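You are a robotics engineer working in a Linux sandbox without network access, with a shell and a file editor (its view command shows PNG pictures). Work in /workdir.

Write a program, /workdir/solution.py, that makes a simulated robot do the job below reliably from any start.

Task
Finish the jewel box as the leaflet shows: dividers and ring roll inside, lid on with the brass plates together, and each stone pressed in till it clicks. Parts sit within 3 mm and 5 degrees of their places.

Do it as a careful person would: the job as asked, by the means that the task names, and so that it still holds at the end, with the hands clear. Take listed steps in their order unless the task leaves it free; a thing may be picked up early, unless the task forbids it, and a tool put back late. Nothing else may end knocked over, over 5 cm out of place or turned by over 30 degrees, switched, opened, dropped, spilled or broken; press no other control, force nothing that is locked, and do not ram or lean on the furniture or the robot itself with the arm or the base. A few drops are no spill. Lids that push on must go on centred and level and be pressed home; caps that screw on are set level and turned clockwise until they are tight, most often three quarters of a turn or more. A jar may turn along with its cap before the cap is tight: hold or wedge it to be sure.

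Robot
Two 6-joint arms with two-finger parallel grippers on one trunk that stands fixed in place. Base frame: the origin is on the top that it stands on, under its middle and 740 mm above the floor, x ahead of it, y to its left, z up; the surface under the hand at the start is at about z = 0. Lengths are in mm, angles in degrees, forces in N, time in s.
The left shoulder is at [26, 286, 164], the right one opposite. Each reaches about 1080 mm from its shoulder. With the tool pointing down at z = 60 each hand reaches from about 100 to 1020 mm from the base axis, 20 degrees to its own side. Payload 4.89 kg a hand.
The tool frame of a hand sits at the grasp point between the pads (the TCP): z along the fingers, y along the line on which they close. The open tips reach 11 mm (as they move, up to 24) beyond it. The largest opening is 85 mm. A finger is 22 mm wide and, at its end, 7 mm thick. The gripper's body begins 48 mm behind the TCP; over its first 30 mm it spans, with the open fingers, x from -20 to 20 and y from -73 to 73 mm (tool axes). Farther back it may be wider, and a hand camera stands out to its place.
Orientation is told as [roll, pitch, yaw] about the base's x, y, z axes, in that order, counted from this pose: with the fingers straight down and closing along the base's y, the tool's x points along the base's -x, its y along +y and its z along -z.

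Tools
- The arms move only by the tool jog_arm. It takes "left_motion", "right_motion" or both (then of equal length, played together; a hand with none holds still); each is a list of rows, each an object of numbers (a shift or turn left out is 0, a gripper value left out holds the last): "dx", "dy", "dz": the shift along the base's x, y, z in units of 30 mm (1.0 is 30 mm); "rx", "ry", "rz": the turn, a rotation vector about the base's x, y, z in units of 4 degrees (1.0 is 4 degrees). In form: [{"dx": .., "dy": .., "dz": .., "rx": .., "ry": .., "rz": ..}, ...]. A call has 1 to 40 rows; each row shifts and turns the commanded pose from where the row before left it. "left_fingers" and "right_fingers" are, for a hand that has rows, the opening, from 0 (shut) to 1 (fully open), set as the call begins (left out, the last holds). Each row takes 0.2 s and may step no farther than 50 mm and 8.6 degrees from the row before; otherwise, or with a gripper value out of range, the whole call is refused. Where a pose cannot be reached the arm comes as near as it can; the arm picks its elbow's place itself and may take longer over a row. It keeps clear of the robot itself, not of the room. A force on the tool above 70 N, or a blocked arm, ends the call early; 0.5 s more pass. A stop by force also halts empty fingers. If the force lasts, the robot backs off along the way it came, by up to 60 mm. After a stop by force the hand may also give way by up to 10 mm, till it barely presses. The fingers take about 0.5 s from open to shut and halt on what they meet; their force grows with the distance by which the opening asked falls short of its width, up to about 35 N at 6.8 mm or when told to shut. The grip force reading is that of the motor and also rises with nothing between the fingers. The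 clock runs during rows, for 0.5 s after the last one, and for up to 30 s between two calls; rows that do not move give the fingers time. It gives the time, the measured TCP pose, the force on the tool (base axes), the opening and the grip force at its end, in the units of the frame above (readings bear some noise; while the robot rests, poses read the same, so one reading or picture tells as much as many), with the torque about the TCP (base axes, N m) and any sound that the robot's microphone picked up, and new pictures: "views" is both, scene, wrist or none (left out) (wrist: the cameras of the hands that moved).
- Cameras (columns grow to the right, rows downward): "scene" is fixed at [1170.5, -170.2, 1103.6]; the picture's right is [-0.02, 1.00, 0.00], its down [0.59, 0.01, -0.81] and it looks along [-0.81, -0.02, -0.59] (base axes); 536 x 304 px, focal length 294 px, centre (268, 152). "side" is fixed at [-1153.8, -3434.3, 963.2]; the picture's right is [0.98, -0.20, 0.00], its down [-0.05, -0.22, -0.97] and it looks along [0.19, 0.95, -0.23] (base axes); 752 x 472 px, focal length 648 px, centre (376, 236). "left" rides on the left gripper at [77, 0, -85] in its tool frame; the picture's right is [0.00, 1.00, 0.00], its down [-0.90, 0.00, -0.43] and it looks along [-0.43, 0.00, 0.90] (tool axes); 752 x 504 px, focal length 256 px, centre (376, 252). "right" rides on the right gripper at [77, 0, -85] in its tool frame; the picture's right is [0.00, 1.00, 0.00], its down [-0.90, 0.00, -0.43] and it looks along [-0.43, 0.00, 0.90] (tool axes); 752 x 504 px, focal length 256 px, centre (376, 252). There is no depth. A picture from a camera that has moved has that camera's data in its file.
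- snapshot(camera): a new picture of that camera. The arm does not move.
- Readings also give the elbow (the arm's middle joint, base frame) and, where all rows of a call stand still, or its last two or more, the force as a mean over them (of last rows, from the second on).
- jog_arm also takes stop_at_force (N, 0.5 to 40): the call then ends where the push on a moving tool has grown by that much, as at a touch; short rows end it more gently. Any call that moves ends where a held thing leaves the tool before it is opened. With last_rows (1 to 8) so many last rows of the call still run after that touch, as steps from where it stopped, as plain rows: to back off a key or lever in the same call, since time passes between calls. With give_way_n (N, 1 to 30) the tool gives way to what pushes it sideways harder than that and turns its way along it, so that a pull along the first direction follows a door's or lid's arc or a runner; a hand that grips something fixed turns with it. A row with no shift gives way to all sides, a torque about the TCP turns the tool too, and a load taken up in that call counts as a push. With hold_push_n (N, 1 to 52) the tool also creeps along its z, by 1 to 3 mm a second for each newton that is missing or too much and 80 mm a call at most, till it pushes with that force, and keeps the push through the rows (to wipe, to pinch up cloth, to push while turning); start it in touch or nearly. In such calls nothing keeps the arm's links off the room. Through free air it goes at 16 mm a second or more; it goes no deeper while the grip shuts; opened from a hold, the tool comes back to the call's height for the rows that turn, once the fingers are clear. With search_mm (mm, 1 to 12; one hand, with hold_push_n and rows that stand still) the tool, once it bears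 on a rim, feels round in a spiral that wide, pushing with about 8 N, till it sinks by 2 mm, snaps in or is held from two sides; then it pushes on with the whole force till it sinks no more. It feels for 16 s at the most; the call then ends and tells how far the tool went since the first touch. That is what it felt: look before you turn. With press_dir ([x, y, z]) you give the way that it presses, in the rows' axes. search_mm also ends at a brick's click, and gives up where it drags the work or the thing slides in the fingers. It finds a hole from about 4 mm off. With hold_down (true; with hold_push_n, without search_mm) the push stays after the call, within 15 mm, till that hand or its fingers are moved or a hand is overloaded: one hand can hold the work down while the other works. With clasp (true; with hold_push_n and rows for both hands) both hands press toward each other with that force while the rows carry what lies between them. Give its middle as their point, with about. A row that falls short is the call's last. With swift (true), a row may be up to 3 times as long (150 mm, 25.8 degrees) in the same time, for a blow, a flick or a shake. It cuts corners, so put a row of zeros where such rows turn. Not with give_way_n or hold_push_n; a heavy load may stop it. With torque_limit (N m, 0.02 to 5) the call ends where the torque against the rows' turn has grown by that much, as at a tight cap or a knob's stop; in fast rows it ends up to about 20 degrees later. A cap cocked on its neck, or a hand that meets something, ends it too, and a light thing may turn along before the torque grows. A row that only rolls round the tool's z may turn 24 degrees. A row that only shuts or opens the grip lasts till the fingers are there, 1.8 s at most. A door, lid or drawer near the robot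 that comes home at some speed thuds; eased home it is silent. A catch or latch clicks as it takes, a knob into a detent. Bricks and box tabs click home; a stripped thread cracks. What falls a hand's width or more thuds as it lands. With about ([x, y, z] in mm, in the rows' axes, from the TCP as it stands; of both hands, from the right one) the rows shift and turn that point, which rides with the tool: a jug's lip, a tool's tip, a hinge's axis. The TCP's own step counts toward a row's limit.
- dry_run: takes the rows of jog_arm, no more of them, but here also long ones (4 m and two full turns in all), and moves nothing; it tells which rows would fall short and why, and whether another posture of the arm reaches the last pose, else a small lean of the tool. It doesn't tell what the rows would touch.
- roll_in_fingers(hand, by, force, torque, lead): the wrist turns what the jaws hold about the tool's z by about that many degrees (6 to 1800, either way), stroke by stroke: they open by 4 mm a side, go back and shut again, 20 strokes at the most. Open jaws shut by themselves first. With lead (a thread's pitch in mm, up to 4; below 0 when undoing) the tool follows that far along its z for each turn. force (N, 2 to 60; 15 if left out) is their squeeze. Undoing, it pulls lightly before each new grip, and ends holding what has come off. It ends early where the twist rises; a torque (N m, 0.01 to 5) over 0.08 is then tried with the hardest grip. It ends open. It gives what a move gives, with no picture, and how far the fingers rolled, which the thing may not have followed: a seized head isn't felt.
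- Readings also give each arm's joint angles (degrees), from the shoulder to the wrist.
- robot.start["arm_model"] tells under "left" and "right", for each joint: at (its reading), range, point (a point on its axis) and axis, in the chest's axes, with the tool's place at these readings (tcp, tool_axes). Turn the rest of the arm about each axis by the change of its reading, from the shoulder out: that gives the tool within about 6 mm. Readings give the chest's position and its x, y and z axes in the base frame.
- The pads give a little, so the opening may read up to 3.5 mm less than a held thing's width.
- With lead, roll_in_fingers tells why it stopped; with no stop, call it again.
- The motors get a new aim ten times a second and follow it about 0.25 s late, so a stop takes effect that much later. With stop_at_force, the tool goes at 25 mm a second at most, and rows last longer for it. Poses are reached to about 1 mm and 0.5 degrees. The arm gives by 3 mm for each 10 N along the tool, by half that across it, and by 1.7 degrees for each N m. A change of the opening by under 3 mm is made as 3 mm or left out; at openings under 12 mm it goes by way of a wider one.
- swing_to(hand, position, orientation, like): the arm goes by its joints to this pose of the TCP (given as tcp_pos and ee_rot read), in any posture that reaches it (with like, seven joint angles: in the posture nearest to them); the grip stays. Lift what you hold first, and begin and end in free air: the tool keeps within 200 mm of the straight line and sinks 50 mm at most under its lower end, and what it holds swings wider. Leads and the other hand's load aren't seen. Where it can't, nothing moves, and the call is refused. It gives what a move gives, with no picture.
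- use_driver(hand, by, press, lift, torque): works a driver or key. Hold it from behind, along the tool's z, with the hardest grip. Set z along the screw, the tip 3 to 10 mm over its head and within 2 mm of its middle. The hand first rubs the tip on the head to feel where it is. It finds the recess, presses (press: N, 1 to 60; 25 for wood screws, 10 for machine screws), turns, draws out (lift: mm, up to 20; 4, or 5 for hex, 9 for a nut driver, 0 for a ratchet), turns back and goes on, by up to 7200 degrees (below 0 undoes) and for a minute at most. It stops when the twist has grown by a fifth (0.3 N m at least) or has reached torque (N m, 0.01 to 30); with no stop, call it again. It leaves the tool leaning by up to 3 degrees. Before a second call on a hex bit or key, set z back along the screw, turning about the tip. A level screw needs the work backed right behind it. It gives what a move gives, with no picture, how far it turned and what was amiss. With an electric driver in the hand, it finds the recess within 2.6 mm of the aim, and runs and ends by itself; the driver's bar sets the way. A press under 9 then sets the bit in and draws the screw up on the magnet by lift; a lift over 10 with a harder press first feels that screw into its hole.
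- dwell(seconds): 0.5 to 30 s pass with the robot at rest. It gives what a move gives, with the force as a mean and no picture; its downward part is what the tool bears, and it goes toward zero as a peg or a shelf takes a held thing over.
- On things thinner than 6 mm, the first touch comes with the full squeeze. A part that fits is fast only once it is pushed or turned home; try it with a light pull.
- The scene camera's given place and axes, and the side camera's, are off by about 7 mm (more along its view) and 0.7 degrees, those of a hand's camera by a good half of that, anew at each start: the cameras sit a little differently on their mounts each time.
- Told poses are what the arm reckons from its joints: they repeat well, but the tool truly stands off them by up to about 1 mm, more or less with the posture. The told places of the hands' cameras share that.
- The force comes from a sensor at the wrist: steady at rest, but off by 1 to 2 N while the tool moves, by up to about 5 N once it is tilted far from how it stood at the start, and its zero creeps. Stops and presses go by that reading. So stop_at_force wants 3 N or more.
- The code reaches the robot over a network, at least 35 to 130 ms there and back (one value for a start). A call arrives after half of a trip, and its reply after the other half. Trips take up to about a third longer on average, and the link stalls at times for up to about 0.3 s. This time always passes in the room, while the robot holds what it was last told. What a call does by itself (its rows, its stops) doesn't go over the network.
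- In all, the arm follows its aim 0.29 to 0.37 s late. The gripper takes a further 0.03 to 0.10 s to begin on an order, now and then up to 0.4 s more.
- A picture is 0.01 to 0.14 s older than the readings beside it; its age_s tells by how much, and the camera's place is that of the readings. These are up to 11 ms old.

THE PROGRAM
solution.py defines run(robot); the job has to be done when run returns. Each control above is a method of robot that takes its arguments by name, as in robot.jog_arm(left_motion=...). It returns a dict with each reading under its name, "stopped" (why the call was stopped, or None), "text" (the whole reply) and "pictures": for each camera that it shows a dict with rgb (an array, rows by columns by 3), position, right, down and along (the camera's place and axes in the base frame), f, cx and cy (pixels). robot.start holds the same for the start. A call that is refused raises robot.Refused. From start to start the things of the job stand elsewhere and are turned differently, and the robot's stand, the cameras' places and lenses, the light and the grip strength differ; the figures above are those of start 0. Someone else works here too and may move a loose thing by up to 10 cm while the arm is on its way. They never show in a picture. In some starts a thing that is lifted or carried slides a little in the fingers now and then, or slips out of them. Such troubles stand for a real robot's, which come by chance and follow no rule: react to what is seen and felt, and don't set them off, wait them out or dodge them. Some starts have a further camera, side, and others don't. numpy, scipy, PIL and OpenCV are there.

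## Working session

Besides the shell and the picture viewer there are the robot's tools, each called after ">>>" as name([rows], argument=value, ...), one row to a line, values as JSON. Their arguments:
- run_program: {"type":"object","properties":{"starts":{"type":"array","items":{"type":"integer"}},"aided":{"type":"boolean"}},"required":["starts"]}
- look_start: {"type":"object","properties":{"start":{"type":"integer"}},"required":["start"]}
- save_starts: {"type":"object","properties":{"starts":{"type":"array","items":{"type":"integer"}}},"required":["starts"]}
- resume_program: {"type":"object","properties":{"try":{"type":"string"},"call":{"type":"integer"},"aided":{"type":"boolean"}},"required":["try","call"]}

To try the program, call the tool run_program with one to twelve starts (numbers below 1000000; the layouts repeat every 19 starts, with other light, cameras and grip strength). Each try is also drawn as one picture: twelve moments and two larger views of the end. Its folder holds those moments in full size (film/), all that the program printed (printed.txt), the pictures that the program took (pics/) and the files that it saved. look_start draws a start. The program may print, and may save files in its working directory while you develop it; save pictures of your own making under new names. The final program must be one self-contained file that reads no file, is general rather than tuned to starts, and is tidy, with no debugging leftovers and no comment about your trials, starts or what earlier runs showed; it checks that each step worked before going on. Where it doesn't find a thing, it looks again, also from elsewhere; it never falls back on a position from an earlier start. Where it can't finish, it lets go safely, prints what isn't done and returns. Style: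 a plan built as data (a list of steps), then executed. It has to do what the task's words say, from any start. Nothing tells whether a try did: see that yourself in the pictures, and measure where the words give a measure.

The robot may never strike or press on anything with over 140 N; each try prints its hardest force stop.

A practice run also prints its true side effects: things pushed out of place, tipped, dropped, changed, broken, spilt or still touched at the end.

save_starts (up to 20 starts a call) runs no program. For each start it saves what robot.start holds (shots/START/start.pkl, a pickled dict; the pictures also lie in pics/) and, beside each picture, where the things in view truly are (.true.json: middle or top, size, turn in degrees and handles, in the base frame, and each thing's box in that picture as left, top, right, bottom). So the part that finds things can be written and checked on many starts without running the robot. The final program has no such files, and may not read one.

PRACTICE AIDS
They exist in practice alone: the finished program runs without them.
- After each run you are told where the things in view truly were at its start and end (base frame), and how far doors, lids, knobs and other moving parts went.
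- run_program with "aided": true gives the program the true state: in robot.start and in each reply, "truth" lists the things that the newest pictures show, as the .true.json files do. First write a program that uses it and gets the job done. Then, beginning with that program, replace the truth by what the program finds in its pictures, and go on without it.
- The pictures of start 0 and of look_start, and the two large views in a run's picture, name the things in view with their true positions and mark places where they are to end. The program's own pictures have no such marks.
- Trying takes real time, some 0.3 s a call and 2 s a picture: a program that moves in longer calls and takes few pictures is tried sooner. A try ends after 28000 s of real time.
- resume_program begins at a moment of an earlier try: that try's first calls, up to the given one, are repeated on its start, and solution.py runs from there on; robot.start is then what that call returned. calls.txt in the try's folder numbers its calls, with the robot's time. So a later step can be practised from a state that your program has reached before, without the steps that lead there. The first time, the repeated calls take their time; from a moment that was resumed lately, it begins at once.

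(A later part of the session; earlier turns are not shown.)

View /workdir/tmp/a.png

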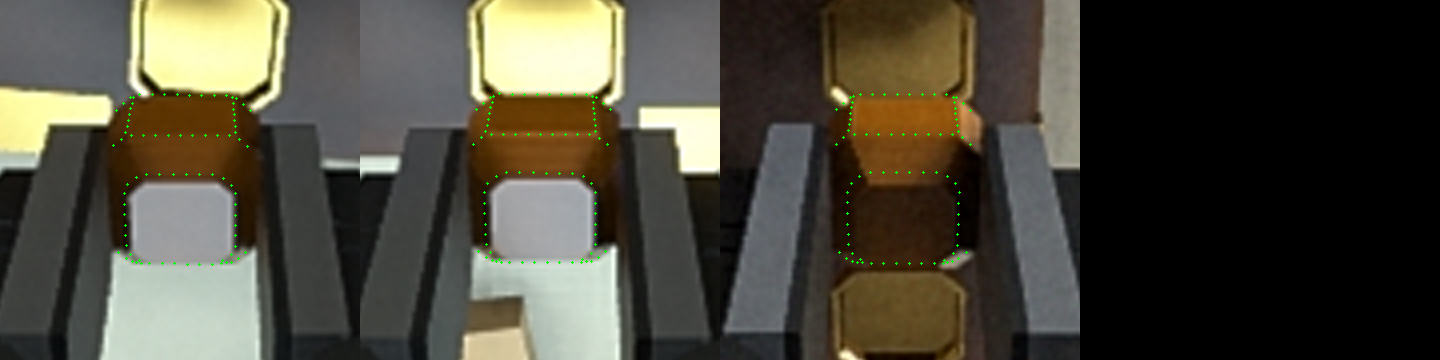

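```bash
cd /workdir; ls; wc -l src/*.py; cat build.sh; cat src/a_geometry.py src/b_things.py
```

```text
build.sh
pics
runs
shots
solution.py
src
start0
tmp
  213 src/a_geometry.py
  103 src/b_things.py
  176 src/c_views.py
  197 src/d_fit.py
  228 src/e_scene.py
  230 src/f_arm.py
  167 src/g_grips.py
  210 src/h_eyes.py
  304 src/i_job.py
   80 src/z_debug.py
 1908 total
#!/bin/sh
# build.sh [final]
cd /workdir/src
if [ "$1" = final ]; then cat [a-y]_*.py > ../solution.py; else cat [a-z]_*.py > ../solution.py; fi
python -m py_compile ../solution.py && wc -l ../solution.py; rm -rf ../__pycache__
"""Finishes the jewel box: dividers, ring roll, lid and six stones, in the leaflet's order.

Every thing has a small solid model that is found and fitted in the hand cameras' pictures.
PLAN lists where each part belongs.  For each step the robot looks, picks a grip that suits
both ends of the way, carries the part, seats it by touch and looks again to see that it sits.
Lengths are in mm and angles in degrees; a pose is a 4 x 4 matrix in the base frame.
"""
from collections import namedtuple
from functools import cached_property, lru_cache
from itertools import product

import cv2
import numpy as np
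from numpy.linalg import inv, norm
from scipy.spatial import ConvexHull
from scipy.spatial.transform import Rotation


# ---------------------------------------------------------------- poses

def shift(x=0.0, y=0.0, z=0.0):
    pose = np.eye(4)
    pose[:3, 3] = x, y, z
    return pose


def turn(x=0.0, y=0.0, z=0.0):
    """The pose that turns by this rotation vector."""
    pose = np.eye(4)
    pose[:3, :3] = cv2.Rodrigues(np.radians([x, y, z]))[0]
    return pose


def turn_of(pose):
    """The rotation vector of a pose."""
    return Rotation.from_matrix(pose[:3, :3]).as_rotvec(degrees=True)


def placed(pose, position):
    """The same orientation at another position."""
    pose = pose.copy()
    pose[:3, 3] = position
    return pose


def apply(pose, points):
    """Points carried by one pose, or by each of a stack of poses."""
    if pose.ndim == 3:
        return points @ pose[:, :3, :3].transpose(0, 2, 1) + pose[:, None, :3, 3]
    return points @ pose[:3, :3].T + pose[:3, 3]


def nudged(pose, change, pivot):
    """The pose shifted by change[:3] and turned by change[3:] about a point of its own."""
    at = apply(pose, np.asarray(pivot, float))
    return shift(*(at + change[:3])) @ turn(*change[3:]) @ shift(*-at) @ pose


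def unit(vectors):
    return vectors / np.maximum(norm(vectors, axis=-1, keepdims=True), 1e-9)


def tilt_of(pose):
    return np.degrees(np.arccos(np.clip(pose[2, 2], -1, 1)))


def yaw_of(pose):
    return np.degrees(np.arctan2(pose[1, 0], pose[0, 0]))


def wrapped(angle):
    return (angle + 180) % 360 - 180


# ---------------------------------------------------------------- solids

class Solid:
    """A convex piece of one stuff."""

    def __init__(self, points, stuff):
        self.hull = ConvexHull(np.asarray(points, float))
        self.stuff = STUFFS.index(stuff)
        self.points = self.hull.points[self.hull.vertices]
        self.planes = np.unique(self.hull.equations.round(5), axis=0)
        self.centre = (self.points.min(0) + self.points.max(0)) / 2
        self.radius = norm(self.points - self.centre, axis=1).max()

    def edges(self, spacing):
        """Short pieces of all edges: rows of (middle, extent, normal, other normal)."""
        hull, rows = self.hull, []
        for face, neighbours in enumerate(hull.neighbors):
            for corner, other in enumerate(neighbours):
                one, two = hull.equations[face, :3], hull.equations[other, :3]
                if other > face and one @ two < 0.9999:
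                    a, b = hull.points[np.delete(hull.simplices[face], corner)]
                    count = max(1, round(norm(b - a) / spacing))
                    rows += [(a + (b - a) * (k + 0.5) / count, (b - a) / count, one, two)
                             for k in range(count)]
        return np.array(rows)

    def skin(self, spacing):
        """Points spread evenly over the surface, and their normals."""
        a, b, c = self.hull.points[self.hull.simplices].transpose(1, 0, 2)
        areas = np.cumsum(norm(np.cross(b - a, c - a), axis=1) / 2)
        marks = np.arange(0.5, areas[-1] / spacing ** 2)
        face = np.searchsorted(areas, marks * spacing ** 2)
        u, v = (marks[:, None] * [0.7548776662, 0.5698402910] % 1).T[..., None]
        u, v = np.where(u + v > 1, (1 - u, 1 - v), (u, v))
        return a[face] + u * (b - a)[face] + v * (c - a)[face], self.hull.equations[face, :3]

    def holds(self, points, margin):
        return (points @ self.planes[:, :3].T + self.planes[:, 3]).max(1) < margin


DIRECTIONS = unit(np.array([way for way in product(range(-2, 3), repeat=3) if max(map(abs, way)) == 2]))
UPRIGHT, UPSIDE_DOWN, ON_FACE, ON_BACK = (0, 0), (180, 0), (90, 0), (-90, 0)
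ON_END, ON_OTHER_END = (0, 90), (0, -90)


class Shape:
    """A union of solids.

    It looks the same after any turn about z in `spins`; `rests` are the ways it can lie,
    those first from which it is soonest set upright.
    """

    def __init__(self, solids, spins=(0,), rests=(UPRIGHT,)):
        self.solids, self.spins, self.rests = solids, spins, rests
        self.stuffs = sorted({solid.stuff for solid in solids})
        self.points = np.vstack([solid.points for solid in solids])
        self.low, self.high = self.points.min(0), self.points.max(0)
        self.centre, self.size = (self.low + self.high) / 2, self.high - self.low
        self.radius = norm(self.points - self.centre, axis=1).max()

    @cached_property
    def edges(self):
        return np.vstack([solid.edges(np.clip(self.radius / 15, 1.5, 4)) for solid in self.solids])

    @cached_property
    def spacing(self):
        return np.sqrt(ConvexHull(self.points).area / 600)

    @cached_property
    def skin(self):
        """Points, normals and stuffs of the outer surface."""
        pieces = []
        for solid in self.solids:
            points, normals = solid.skin(self.spacing)
            outer = np.ones(len(points), bool)
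            for other in self.solids:
                outer &= ~other.holds(points + 0.1 * normals, 0)
            pieces.append((points[outer], normals[outer], np.full(outer.sum(), solid.stuff)))
        return [np.concatenate(column) for column in zip(*pieces)]

    @cached_property
    def unhidden(self):
        """For each of the DIRECTIONS, which points of the skin the shape itself leaves in sight."""
        points, normals, _ = self.skin
        rows = []
        for eye in self.centre + 400 * DIRECTIONS:
            depth = cast([(self, np.eye(4))], eye, unit(points - eye))[0]
            rows.append((depth > norm(points - eye, axis=1) - 2) | (((eye - points) * normals).sum(1) < 0))
        return np.array(rows)


def cast(bodies, eye, rays):
    """Depth, stuff, normal and body number of what unit rays from the eye meet first."""
    depth, normal = np.full(len(rays), np.inf), np.zeros((len(rays), 3))
    stuff, number = np.zeros(len(rays), int), np.full(len(rays), -1)

    def toward(ball, start, directions):
        way = ball.centre - start
        gap = way @ way - ball.radius ** 2
        return directions @ way > (np.sqrt(gap) if gap > 0 else -np.inf)

    for index, (shape, pose) in enumerate(bodies):
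        start, local = apply(inv(pose), eye), rays @ pose[:3, :3]
        near = np.flatnonzero(toward(shape, start, local))
        for solid in shape.solids if len(near) else ():
            some = near[toward(solid, start, local[near])]
            slope = local[some] @ solid.planes[:, :3].T + 1e-12
            reach = -(solid.planes[:, :3] @ start + solid.planes[:, 3]) / slope
            entering = np.where(slope < 0, reach, -np.inf)
            enter, leave = entering.max(1), np.where(slope > 0, reach, np.inf).min(1)
            hit = (enter > 0) & (enter < leave) & (enter < depth[some])
            some = some[hit]
            depth[some], stuff[some], number[some] = enter[hit], solid.stuff, index
            normal[some] = solid.planes[entering[hit].argmax(1), :3] @ pose[:3, :3].T
    return depth, stuff, normal, number


def span(extent):
    return (-extent, extent) if np.isscalar(extent) else extent


def block(x, y, z, stuff):
    """Each extent is a (from, to) pair or a half width."""
    return Solid(list(product(span(x), span(y), span(z))), stuff)


def ellipse(x, y, corners=24):
    angles = np.linspace(0, 2 * np.pi, corners, endpoint=False)
    return np.c_[x * np.cos(angles), y * np.sin(angles)]


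def octagon(half, cut):
    corner = np.array([(half, half - cut), (half - cut, half)])
    return np.vstack([corner * signs for signs in product((1, -1), repeat=2)])


def tower(outline, levels, stuff, at=(0, 0)):
    """An outline stacked up; each level is (scale, height)."""
    return Solid([(*(at + scale * corner), z) for scale, z in levels for corner in outline], stuff)


# ---------------------------------------------------------------- the things

STUFFS = ("table", "board", "paper", "black", "wood", "velvet", "brass", "pine",
          "purple", "teal", "orange", "red", "blue", "joint cap")
CROSSING = -22            # where the dividers cross, along the box
FLOOR, RIM = 8, 42        # heights in the box
LID_FOOT, LID_TOP = 35, 17
CUPS = {"oval": [(55, 0), (-55, 0)], "round": [(27, 32), (-27, 32)],
        "square": [(27, -32), (-27, -32)]}
DOME = [(0.97, 0), (1, 9.7), (0.95, 11.9), (0.81, 13.8), (0.59, 15.4), (0.31, 16.4), (0.04, 16.7)]


def box_shape():
    solids = [block(72, 47, (0, FLOOR), "velvet"), block(12, (-55.6, -55), (24, 38), "brass")]
    for side in (1, -1):
        solids += [block(80, (47 * side, 55 * side), (0, RIM), "wood"),
                   block((72 * side, 80 * side), 47, (0, RIM), "wood")]
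    return Shape(solids)


def lid_shape():
    outlines = {"oval": ellipse(12.9, 17.9), "round": ellipse(12.4, 12.4),
                "square": octagon(11.6, 3.5)}
    cups = [tower(outlines[kind], [(1, LID_TOP), (1, 21.5)], "brass", at)
            for kind, places in CUPS.items() for at in places]
    return Shape(cups + [block(71.5, 46.5, (0, 7), "wood"), block(80, 55, (7, 15.5), "wood"),
                         block(78.5, 53.5, (15.5, LID_TOP), "wood"),
                         block(12, (-55.6, -44), (LID_TOP, 18), "brass"),
                         tower(ellipse(5, 5, 16), [(1, LID_TOP), (1, 32)], "brass"),
                         tower(ellipse(10, 10), [(1, 32), (1, 43), (0.7, 46)], "brass")])


def divider_shape(half, notch, bridge):
    return Shape([block((-half, notch - 3.5), 3, (0, 25), "pine"),
                  block((notch - 3.5, notch + 3.5), 3, bridge, "pine"),
                  block((notch + 3.5, half), 3, (0, 25), "pine")],
                 (0,) if notch else (0, 180),
                 [UPRIGHT, ON_END, ON_OTHER_END, ON_FACE, ON_BACK, UPSIDE_DOWN])


def rack_shape():
    return Shape([block(50, 45, (0, 4), "pine")] +
                 [block(50, y, (4, 12), "pine") for y in ((-45, -29.6), 22.4, (29.6, 45))],
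                 (0, 180))


def roll_shape():
    ridges = [Solid([(x, middle + y, 18 + z) for x in (-40, 40) for y, z in ellipse(6, 6, 16)],
                    "velvet") for middle in (-12, 0, 12)]
    return Shape([block(40, 18, (0, 18), "velvet")] + ridges, (0, 180),
                 [UPRIGHT, ON_END, ON_FACE, UPSIDE_DOWN])


def leaflet_shape():
    profile = (-96.5, 0), (50, 265), (53, 265), (-93.5, 0)
    return Shape([Solid([(x, y, z) for x in (-210, 210) for y, z in profile], "paper")])


def stone_shape(outline, levels, stuff, spin, rests):
    return Shape([tower(outline, levels, stuff)], range(0, 360, spin), rests)


SHAPES = {
    "box": box_shape(),
    "lid": lid_shape(),
    "leaflet": leaflet_shape(),
    "rack": rack_shape(),
    "board": Shape([block(90, 60, (0, 6), "board")], (0, 180)),
    "tray": Shape([block(55, 45, (0, 22), "red")], (0, 180)),
    "bead": stone_shape(ellipse(18, 18), [(0.6, 0), (1, 15), (0.6, 30)], "blue", 15, [UPRIGHT]),
    "long divider": divider_shape(71.5, CROSSING, (12.5, 25)),
    "short divider": divider_shape(46.5, 0, (0, 12.5)),
    "ring roll": roll_shape(),
    "oval": stone_shape(ellipse(10.5, 15.5, 32), DOME, "purple", 180, [UPRIGHT, ON_END, UPSIDE_DOWN]),
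    "round": stone_shape(ellipse(10, 10), DOME, "teal", 15, [UPRIGHT, ON_END, UPSIDE_DOWN]),
    "square": stone_shape(octagon(9.3, 2.8), [(0.96, 0), (1, 10), (0.7, 13.8)], "orange", 90,
                          [UPRIGHT, ON_END, UPSIDE_DOWN]),
}


def tip_reach(opening):
    """How far the finger tips stand beyond the TCP."""
    return 11.5 + 57.15 * (np.sqrt(1 - ((opening / 2 - 5) / 57.15) ** 2) - 0.755)


@lru_cache(None)
def hand_shape(opening):
    """Fingers, links, body and camera in the tool frame."""
    y, tip = opening / 2, tip_reach(opening)
    solids = [Solid([(*corner, z) for corner in ellipse(38, 38, 12) for z in (-62, -190)], "black"),
              block(20, 40, (-80, -52), "black"), block((30, 100), 16, (-122, -92), "black"),
              block((-58, -20), 22, (-136, -94), "black")]
    for side in (1, -1):
        solids += [block(11, (side * y, side * (y + 7)), (tip - 38, tip), "black"),
                   Solid([(x, side * (y + out), tip - back) for x in (-11, 11) for out, back in
                          ((7, 5), (13, 18), (15, 38), (7, 38))], "black"),
                   Solid([(x * sign, side * across, z) for sign in (1, -1) for x, across, z in
                          ((12, y + 2, tip - 38), (12, y + 15, tip - 38), (19, y + 2, tip - 46),
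                           (14, y + 30, tip - 50), (14, y / 2 + 52, -60), (19, 40, -75),
                           (19, 10, -62))], "black")]
    return Shape(solids)
```

```bash
cd /workdir; cat src/f_arm.py src/g_grips.py
```

```text
# ---------------------------------------------------------------- the arms

DOWN = np.diag([-1.0, 1, -1, 1])     # the tool pointing down, closing along y
HIGH = 340                           # a TCP height that clears everything on the table
CLEAR = 58                           # the height that hand and load keep to on their way
Posture = namedtuple("Posture", "fine radius spin joints")


class Trouble(Exception):
    """Something did not go as planned: look again and retry."""


class OutOfReach(Trouble):
    """This arm cannot get there: the other one may."""


@lru_cache(None)
def outline_points(shape):
    return np.vstack([shape.edges[::2, 0], shape.skin[0], shape.points])


def between(start, goal, share, extra_turn=0):
    """Tool poses at these shares of the straight way: yaw and lean change evenly."""
    def split(pose):
        x, y, z, w = Rotation.from_matrix((pose @ DOWN)[:3, :3]).as_quat()
        yaw = np.degrees(2 * np.arctan2(z, w))
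        return yaw, turn_of(turn(z=-yaw) @ pose @ DOWN)

    (yaw, lean), (last_yaw, last_lean) = split(start), split(goal)
    swing = wrapped(last_yaw - yaw) + extra_turn
    return np.array([shift(*(start[:3, 3] + s * (goal - start)[:3, 3])) @ turn(z=yaw + s * swing) @
                     turn(*(lean + s * (last_lean - lean))) @ DOWN for s in share])


def steps_of(path):
    """The shifts and rotation vectors from each pose of a path to the next."""
    turns = path[1:, :3, :3] @ path[:-1, :3, :3].transpose(0, 2, 1)
    return np.diff(path[:, :3, 3], axis=0), Rotation.from_matrix(turns).as_rotvec(degrees=True)


def paced(path, stride, twist):
    """The same way in even steps of at most `stride` mm and `twist` degrees, eased at the ends."""
    shifts, turns = steps_of(path)
    clock = np.r_[0, np.cumsum(np.maximum(norm(shifts, axis=1) / stride,
                                          norm(turns, axis=1) / twist) + 1e-9)]
    sizes = np.r_[0.4, np.ones(int(np.ceil(max(clock[-1] - 0.8, 0)))), 0.4]
    poses = [path[0]]
    for moment in np.cumsum(sizes) / sizes.sum() * clock[-1]:
        k = min(np.searchsorted(clock, moment), len(clock) - 1) - 1
        share = (moment - clock[k]) / (clock[k + 1] - clock[k])
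        poses.append(placed(turn(*(share * turns[k])) @ path[k], path[k, :3, 3] + share * shifts[k]))
    return np.array(poses)


def rows_of(path):
    return [dict(zip(("dx", "dy", "dz", "rx", "ry", "rz"), map(float, np.r_[way / 30, twist / 4])))
            for way, twist in zip(*steps_of(path))]


class Arm:
    """One arm with its hand and camera."""

    def __init__(self, robot, side):
        self.robot, self.side, self.sign = robot, side, 1 if side == "left" else -1
        self.base = np.array(robot.start["arm_model"][side]["point"][0])
        self.lens, self.calibrated, self.parked = np.zeros(6), False, False
        self.load = self.hold = None      # the thing in the fingers and its pose in the tool frame
        self.clicked = False              # whether the last sound was of a stone going home
        self.read(robot.start)

    def read(self, reply):
        self.pose = shift(*reply[self.side + "_tcp_pos"])
        self.pose[:3, :3] = Rotation.from_euler("xyz", reply[self.side + "_ee_rot"], True).as_matrix()
        self.pose = self.pose @ DOWN
        self.opening = float(np.clip(reply[self.side + "_width"], 0, 85))
        heard = str(reply.get("heard"))
        if "snap" in heard or "pop" in heard:
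            self.clicked = heard.rfind("snap") > heard.rfind("pop")
        if self.load:
            self.load.pose = self.pose @ self.hold

    def posture(self, poses):
        """Whether the arm can take these tool poses, and where its wrist and forearm then are."""
        along, across = poses[:, :3, 2], -poses[:, :3, 0]
        wrist = poses[:, :3, 3] - 242 * along
        x, y, _ = (wrist - self.base).T
        radius = np.minimum(np.hypot(x, y), norm((poses[:, :3, 3] - self.base)[:, :2], axis=1))
        heading = np.arctan2(y, x) + self.sign * np.arcsin(np.minimum(134 / np.hypot(x, y), 1))
        ahead = np.c_[np.cos(heading), np.sin(heading), 0 * x]
        left = np.cross([0, 0, 1], ahead)
        axis = unit(np.cross(along, left))
        knuckle = wrist - 100 * axis
        out, up = ((knuckle - self.base) * ahead).sum(1), knuckle[:, 2] - 164
        bend = np.arccos(np.clip((out ** 2 + up ** 2 - 425 ** 2 - 392 ** 2) / (2 * 425 * 392), -1, 1))
        rise = np.arctan2(up, out) + np.arctan2(392 * np.sin(bend), 425 + 392 * np.cos(bend))
        spin = np.degrees(np.arctan2((np.cross(across, axis) * along).sum(1), (axis * across).sum(1)))
        fine = ((radius > 200) & (bend > 0.25) & (bend < 2.8) & (abs(spin) < 172) &
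                (abs((along * left).sum(1)) < 0.9))
        elbow = self.base + [0, 0, 164] + 425 * (ahead * np.cos(rise)[:, None] +
                                                 np.outer(np.sin(rise), [0, 0, 1]))
        forearm = knuckle + 127 * self.sign * left
        joints = [wrist + 50 * along, wrist, wrist - 45 * along, knuckle, (knuckle + forearm) / 2]
        joints += [forearm + share * (elbow - forearm) for share in (0, 0.2, 0.4, 0.6)]
        joints += [elbow - aside * self.sign * left for aside in (70, 140, 180)]
        return Posture(fine, radius, spin, np.stack(joints, 1))

    def links_gap(self, posture, terrain):
        return terrain.gap(posture.joints, 45) - 45

    def route(self, goal, terrain, start=None, opening=None, load=None):
        """A clear path to a tool pose, or None.  It passes over what is known and over CLEAR."""
        start = self.pose if start is None else start
        points = outline_points(hand_shape(round(self.opening if opening is None else opening)))
        if load is not None:
            points = np.vstack([points, load])
        way = (goal - start)[:3, 3] * [1, 1, 0]
        share = np.linspace(0, 1, 14 + int(norm(way) / 14))
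        best, margin = (np.inf, None), 22 if load is None else 15
        for extra_turn in (0, 360, -360):
            straight = between(start, goal, share, extra_turn)
            for bulge in (0, 0.2, -0.2, 0.45, -0.45):
                path = straight.copy()
                path[:, :3, 3] += np.outer(bulge * np.sin(np.pi * share), np.cross([0, 0, 1], way))
                posture = self.posture(path)
                if not posture.fine[1:].all() or abs(np.diff(posture.spin)).max() > 90:
                    continue
                swept = apply(path, points)
                gap = np.minimum(terrain.gap(swept, 14), self.links_gap(posture, terrain))
                lack = np.maximum(margin - gap, CLEAR - swept[..., 2].min(1))
                need = path[:, 2, 3] + np.maximum(lack, 0)
                shifts, turns = steps_of(path)
                run = np.r_[0, np.cumsum(norm(shifts[:, :2], axis=1) + 1.5 * norm(turns, axis=1))]
                path[:, 2, 3] = (need - np.maximum(abs(run[:, None] - run) - 15, 0)).max(1)
                cost = run[-1] + 4 * path[:, 2, 3].mean() + 3 * np.maximum(250 - posture.radius, 0).max()
                if cost < best[0] and need.max() < 480 and self.posture(path).fine[1:].all():
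                    best = cost, np.array([start, *path, goal])
                    if not bulge and posture.radius.min() > 250 and need.max() < max(need[0], need[-1]) + 60:
                        break
        return best[1]

    def reaches(self, path):
        """Asks the robot whether it can follow a path that begins at the tool."""
        coarse = path[np.unique(np.linspace(0, len(path) - 1, 40).round().astype(int))]
        try:
            reply = self.robot.dry_run(**{self.side + "_motion": rows_of(coarse)})
        except self.robot.Refused:
            return False
        return "fall short" not in reply["text"]

    def jog(self, rows, fingers=None, **options):
        """Runs rows; tells whether they were stopped early."""
        if fingers is not None:
            options[self.side + "_fingers"] = float(np.clip(fingers / 85, 0, 1))
        width = self.opening
        for first in range(0, len(rows), 40):
            reply = self.robot.jog_arm(**{self.side + "_motion": rows[first:first + 40]}, **options)
            self.read(reply)
            if self.load and fingers is None and (self.opening < 0.5 * width or
                                                  "left the tool" in (reply["stopped"] or "")):
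                part, self.load = self.load, None
                part.lose()
                raise Trouble(f"the {part.name} slipped out of the fingers")
            if reply["stopped"]:
                return True
        return False

    def follow(self, path, stride=None, fingers=None):
        """Moves along a path through free air."""
        stride = stride or (26 if self.load else 45)
        rows = rows_of(paced(np.array(path), stride, 6 if self.load else 8))
        if self.jog(rows + [{"dx": 0.0}], fingers):
            raise Trouble("the hand was stopped on its way")
        if norm((self.pose - path[-1])[:3, 3]) > 5 or norm(turn_of(self.pose @ inv(path[-1]))) > 3:
            raise Trouble("the arm fell short")

    def go(self, goal, stride=None, fingers=None):
        self.follow([self.pose, goal], stride, fingers)

    def aim(self, goal, within=(0.4, 0.4, 2)):
        """Goes to a pose close by, and again while it lands too far off in x, y or z."""
        for _ in range(4):
            if (abs(self.pose - goal)[:3, 3] < within).all() and norm(turn_of(self.pose @ inv(goal))) < 0.3:
                break
            self.go(goal, 15)

    def feel(self, goal, force, stride=4):
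        """Moves straight to a pose but stops at a touch; tells whether it touched."""
        rows = rows_of(paced(np.array([self.pose, goal]), stride, 2))
        return self.jog(rows, stop_at_force=force)

    def search(self):
        """Feels round for the hole that the held part is to go into."""
        self.jog([{"dx": 0.0}] * 2, hold_push_n=10, search_mm=4, press_dir=[0, 0, -1])

    def press(self, *forces):
        """Presses straight down with each force in turn, till a click is heard."""
        for force in forces:
            if not self.clicked:
                self.feel(shift(z=-force / 3 - 14) @ self.pose, force, 1.5)

    def draw_back(self, distance):
        """Moves back along the fingers."""
        self.jog(rows_of(paced(np.array([self.pose, self.pose @ shift(z=-distance)]), 20, 8)))

    def set_fingers(self, opening):
        self.jog([{"dx": 0.0}] * 3, opening)

    def release(self, opening):
        self.load = None
        self.set_fingers(opening)

    def swing(self, heading):
        """Rises and swings round the arm's own base, high over the table."""
        top = placed(self.pose, [*self.pose[:2, 3], max(HIGH, self.pose[2, 3])])
        x, y, _ = top[:3, 3] - self.base
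        first, radius = np.degrees(np.arctan2(y, x)), np.hypot(x, y)
        spin = self.posture(top[None]).spin[0]
        share = np.linspace(0, 1, 30)
        level = between(turn(z=-first) @ top, DOWN, share)
        if abs(spin + wrapped(-yaw_of(level[0] @ DOWN))) > 90:
            level = between(turn(z=-first) @ top, DOWN, share, -360 * np.sign(spin))
        self.follow([self.pose] + [
            shift(*self.base) @ turn(z=first + s * (heading - first)) @
            placed(pose, [radius + min(2 * s, 1) * (450 - radius), 0, top[2, 3] + s * (HIGH - top[2, 3])])
            for s, pose in zip(share, level)])

    def look(self):
        return View(self.robot.snapshot(camera=self.side)["pictures"][self.side], self.lens, self.opening)


# ---------------------------------------------------------------- ways to hold a part

Grip = namedtuple("Grip", "tool width cost")      # the tool's pose in the part's frame
Move = namedtuple("Move", "cost grip opening goal final")
Hold = namedtuple("Hold", "widths tips offsets leans")

# For seating a part: the width across each direction of closing, the finger tips' height over
# the part's foot, and how far off its middle and how leaning the fingers may be.
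HOLDS = {
    "short divider": Hold({0: 6}, 11, (0, 20, -20), (0, 20, -20)),
    "long divider": Hold({0: 6}, 11, (0, 15, 35, -45), (0, 20, -20)),
    "ring roll": Hold({0: 36}, 10, (0,), (0,)),
    "lid": Hold({yaw: 20 for yaw in range(0, 180, 15)}, 25.5, (0,), (0, 15, -15)),
    "oval": Hold({0: 32, 90: 22}, 6.2, (0,), (0,)),
    "round": Hold({yaw: 21 for yaw in range(0, 180, 15)}, 6.2, (0,), (0,)),
    "square": Hold({0: 19, 90: 19}, 6.2, (0,), (0,)),
}


@lru_cache(None)
def seating_grips(kind):
    hold, grips = HOLDS[kind], []
    for (yaw, width), side, offset, lean in product(hold.widths.items(), (0, 180), hold.offsets,
                                                    hold.leans):
        slant = np.radians(lean)
        tips = shift(offset - 9 * np.tan(slant), 0, hold.tips + 11 * abs(np.sin(slant)))
        tool = turn(z=yaw) @ tips @ turn(y=lean) @ turn(z=side) @ DOWN @ shift(z=-tip_reach(width))
        grips.append(Grip(tool, width, abs(offset) / 2 + abs(lean) + 3 * (width - min(hold.widths.values()))))
    return grips


@lru_cache(None)
def dense_points(shape):
    return np.vstack([solid.skin(max(0.7, shape.radius / 40))[0] for solid in shape.solids])


def shifting_grips(shape, pose, goal):
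    """Grips by which a part can be taken as it lies and be set down as in the goal."""
    cloud, ups, grips = dense_points(shape), np.array([pose[2, :3], goal[2, :3]]), []
    lowest = (cloud @ ups.T).min(0) + (1.5, -2.5 if tilt_of(goal) < 1 else 0.5)
    closings = [turn(z=yaw) for yaw in range(0, 360, 15 if len(shape.spins) > 4 else 90)]
    for closing in closings + [turn(x=90), turn(x=-90)] * int(shape.radius > 40):
        across = cloud @ closing[:3, 1]
        width = np.ptp(across)
        if width > 81 or (abs(ups @ closing[:3, 1]) > (0.5, 0.1)).any():
            continue
        faces = cloud[across > across.max() - 0.8], cloud[across < across.min() + 0.8]
        for lean in range(0, 360, 15):
            frame = shift(*shape.centre) @ closing @ turn(y=lean) @ DOWN
            tilts = np.degrees(np.arccos(np.clip(-ups @ frame[:3, 2], -1, 1)))
            if tilts.max() > (76 if shape.radius > 40 else 56):
                continue
            pads, best = [apply(inv(frame), face) for face in faces], (0, None)
            for offset in (0, 1.5, -1.5, 3, -3, 6, -6) + (25, -25) * int(shape.radius > 40):
                tips = np.array(list(product((offset - 11, offset + 11), span(width / 2 + 9), [0])))
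                depth = min(12, *((apply(frame, tips) @ ups.T).min(0) - lowest) / np.cos(np.radians(tilts)))
                covered = min(((abs(pad[:, 0] - offset) < 11) & (pad[:, 2] < depth)).mean() for pad in pads)
                covered = min(1, covered * max(1, np.ptp(pads[0][:, 0]) / 22)) - abs(offset) / 150
                if covered > best[0]:
                    best = covered, frame @ shift(offset, 0, depth - tip_reach(width))
            if best[0] > 0.25:
                grips.append(Grip(best[1], width, 60 * (1 - best[0]) + (tilts ** 2).sum() / 200 + width / 4))
    return grips


def strain(arm, tools, opening, terrain):
    """The cost of these tool poses: endless where they cannot be taken, high where it is tight."""
    posture = arm.posture(tools)
    points = apply(tools, outline_points(hand_shape(round(opening))))
    cost = np.maximum(260 - posture.radius, 0) / 2 + np.maximum(abs(posture.spin) - 60, 0) / 12
    for margin, price in ((1, np.inf), (4, 25), (9, 10), (16, 4)):
        cost = cost + np.where(terrain.gap(points, margin) < 0, price, 0)
    fine = (posture.fine & arm.posture(tools @ shift(z=-60)).fine &
            (arm.links_gap(posture, terrain) > 5))
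    return np.where(fine, cost, np.inf)


def pick_options(arm, pose, grips, terrain):
    """(cost, grip, opening) for the grips by which the arm can take a part, cheapest first."""
    options = []
    for width in {round(grip.width) for grip in grips}:
        some = [grip for grip in grips if round(grip.width) == width]
        tools = np.array([pose @ grip.tool for grip in some])
        wide, narrow = min(width + 18, 85), min(width + 8, 85)
        costs = strain(arm, tools, wide, terrain), strain(arm, tools, narrow, terrain) + 20
        options += [(min(a, b) + grip.cost, grip, wide if a <= b else narrow)
                    for a, b, grip in zip(*costs, some) if min(a, b) < np.inf]
    return sorted(options, key=lambda option: option[0])


def release_pose(kind, tool, width, terrain):
    """Where the tool lets go: at the seat, or just above it if the fingers do not fit beside it."""
    if kind != "ring roll":
        return tool
    fingers = apply(tool, outline_points(hand_shape(round(width + 8))))
    return shift(z=2 - terrain.gap(fingers, 2)) @ tool


def seating_moves(arm, part, seat, terrain):
    """Moves that take the part straight to its seat."""
    moves = []
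    for (cost, grip, opening), spin in product(pick_options(arm, part.pose, seating_grips(part.kind),
                                                            terrain), part.shape.spins):
        moves.append(Move(cost, grip, opening, seat @ turn(z=spin), True))
    costs = np.full(len(moves), np.inf)
    for width in {move.grip.width for move in moves}:
        some = [k for k, move in enumerate(moves) if move.grip.width == width]
        tools = np.array([release_pose(part.kind, moves[k].goal @ moves[k].grip.tool, width, terrain) for k in some])
        picks = np.array([part.pose @ moves[k].grip.tool for k in some])
        costs[some] = (strain(arm, tools, width + 8, terrain) +
                       abs(arm.posture(tools).spin - arm.posture(picks).spin) / 20)
    return [move._replace(cost=move.cost + cost) for move, cost in zip(moves, costs) if cost < np.inf]


def free_spots(part, arms, terrain):
    """Bare places near the part that both arms reach, the best first."""
    spots = np.array(list(product(range(130, 560, 15), range(-330, 340, 15), [0])), float)
    reach = int(part.shape.radius)
    crowding = sum(terrain.under(spots, reach + margin) > 0 for margin in (8, 25, 45, 65))
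    cost = norm(spots - part.centre, axis=1) + np.choose(crowding, [0, 100, 300, 900, np.inf])
    for arm in arms:
        cost += 8 * np.maximum(300 - norm(spots - arm.base, axis=1), 0)
    chosen = []
    while len(chosen) < 6 and cost.min() < np.inf:
        chosen.append(spots[cost.argmin()])
        cost[norm(spots - chosen[-1], axis=1) < 60] = np.inf
    return chosen


def ways_to_lie(shape, spots):
    """For each way of lying, the best first: a cost, and the poses on all spots."""
    for rank, rest in enumerate(shape.rests if spots else ()):
        poses = np.array([resting(shape, rest, yaw, spot) for spot in spots for yaw in range(0, 360, 30)])
        spins = shape.spins[::1 + len(shape.spins) // 12] if rest not in (UPRIGHT, UPSIDE_DOWN) else [0]
        yield 200 + 150 * rank, [poses @ turn(z=spin) for spin in spins]


def put_options(arm, tools, width, spin, terrain):
    """(cost, tool pose) for those of these poses at which the arm can let go, cheapest first."""
    drop = np.maximum(0.5 - apply(tools, hand_shape(round(width)).points)[..., 2].min(1), 0)
    tools = tools + drop[:, None, None] * (shift(z=1) - shift())
    costs = (strain(arm, tools, min(width + 10, 85), terrain) + np.where(drop < 4.5, 3 * drop, np.inf) +
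             abs(arm.posture(tools).spin - spin) / 20 + np.linspace(0, 30, len(tools)))
    return [(costs[k], tools[k]) for k in np.argsort(costs) if costs[k] < np.inf]


def shifting_moves(arm, part, goals, terrain):
    """Moves that set the part down in one of these poses, which all have the same side up."""
    grips = seating_grips("lid") if part.kind == "lid" else shifting_grips(part.shape, part.pose, goals[0])
    moves = []
    for cost, grip, opening in pick_options(arm, part.pose, grips, terrain)[:16]:
        spin = arm.posture((part.pose @ grip.tool)[None]).spin
        moves += [Move(cost + more, grip, opening, tool @ inv(grip.tool), False)
                  for more, tool in put_options(arm, goals @ grip.tool, grip.width, spin, terrain)[:3]]
    return moves


def moves_for(arm, part, seat, spots, terrain):
    """The arm's moves that bring a part to its seat, and then those to a better place; the best first."""
    if tilt_of(part.pose) < 6:
        yield from sorted(seating_moves(arm, part, seat, terrain), key=lambda move: move.cost)[:40]
    for detour, variants in ways_to_lie(part.shape, spots):
        moves = [move._replace(cost=move.cost + detour)
                 for goals in variants for move in shifting_moves(arm, part, goals, terrain)]
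        yield from sorted(moves, key=lambda move: move.cost)[:20]
```

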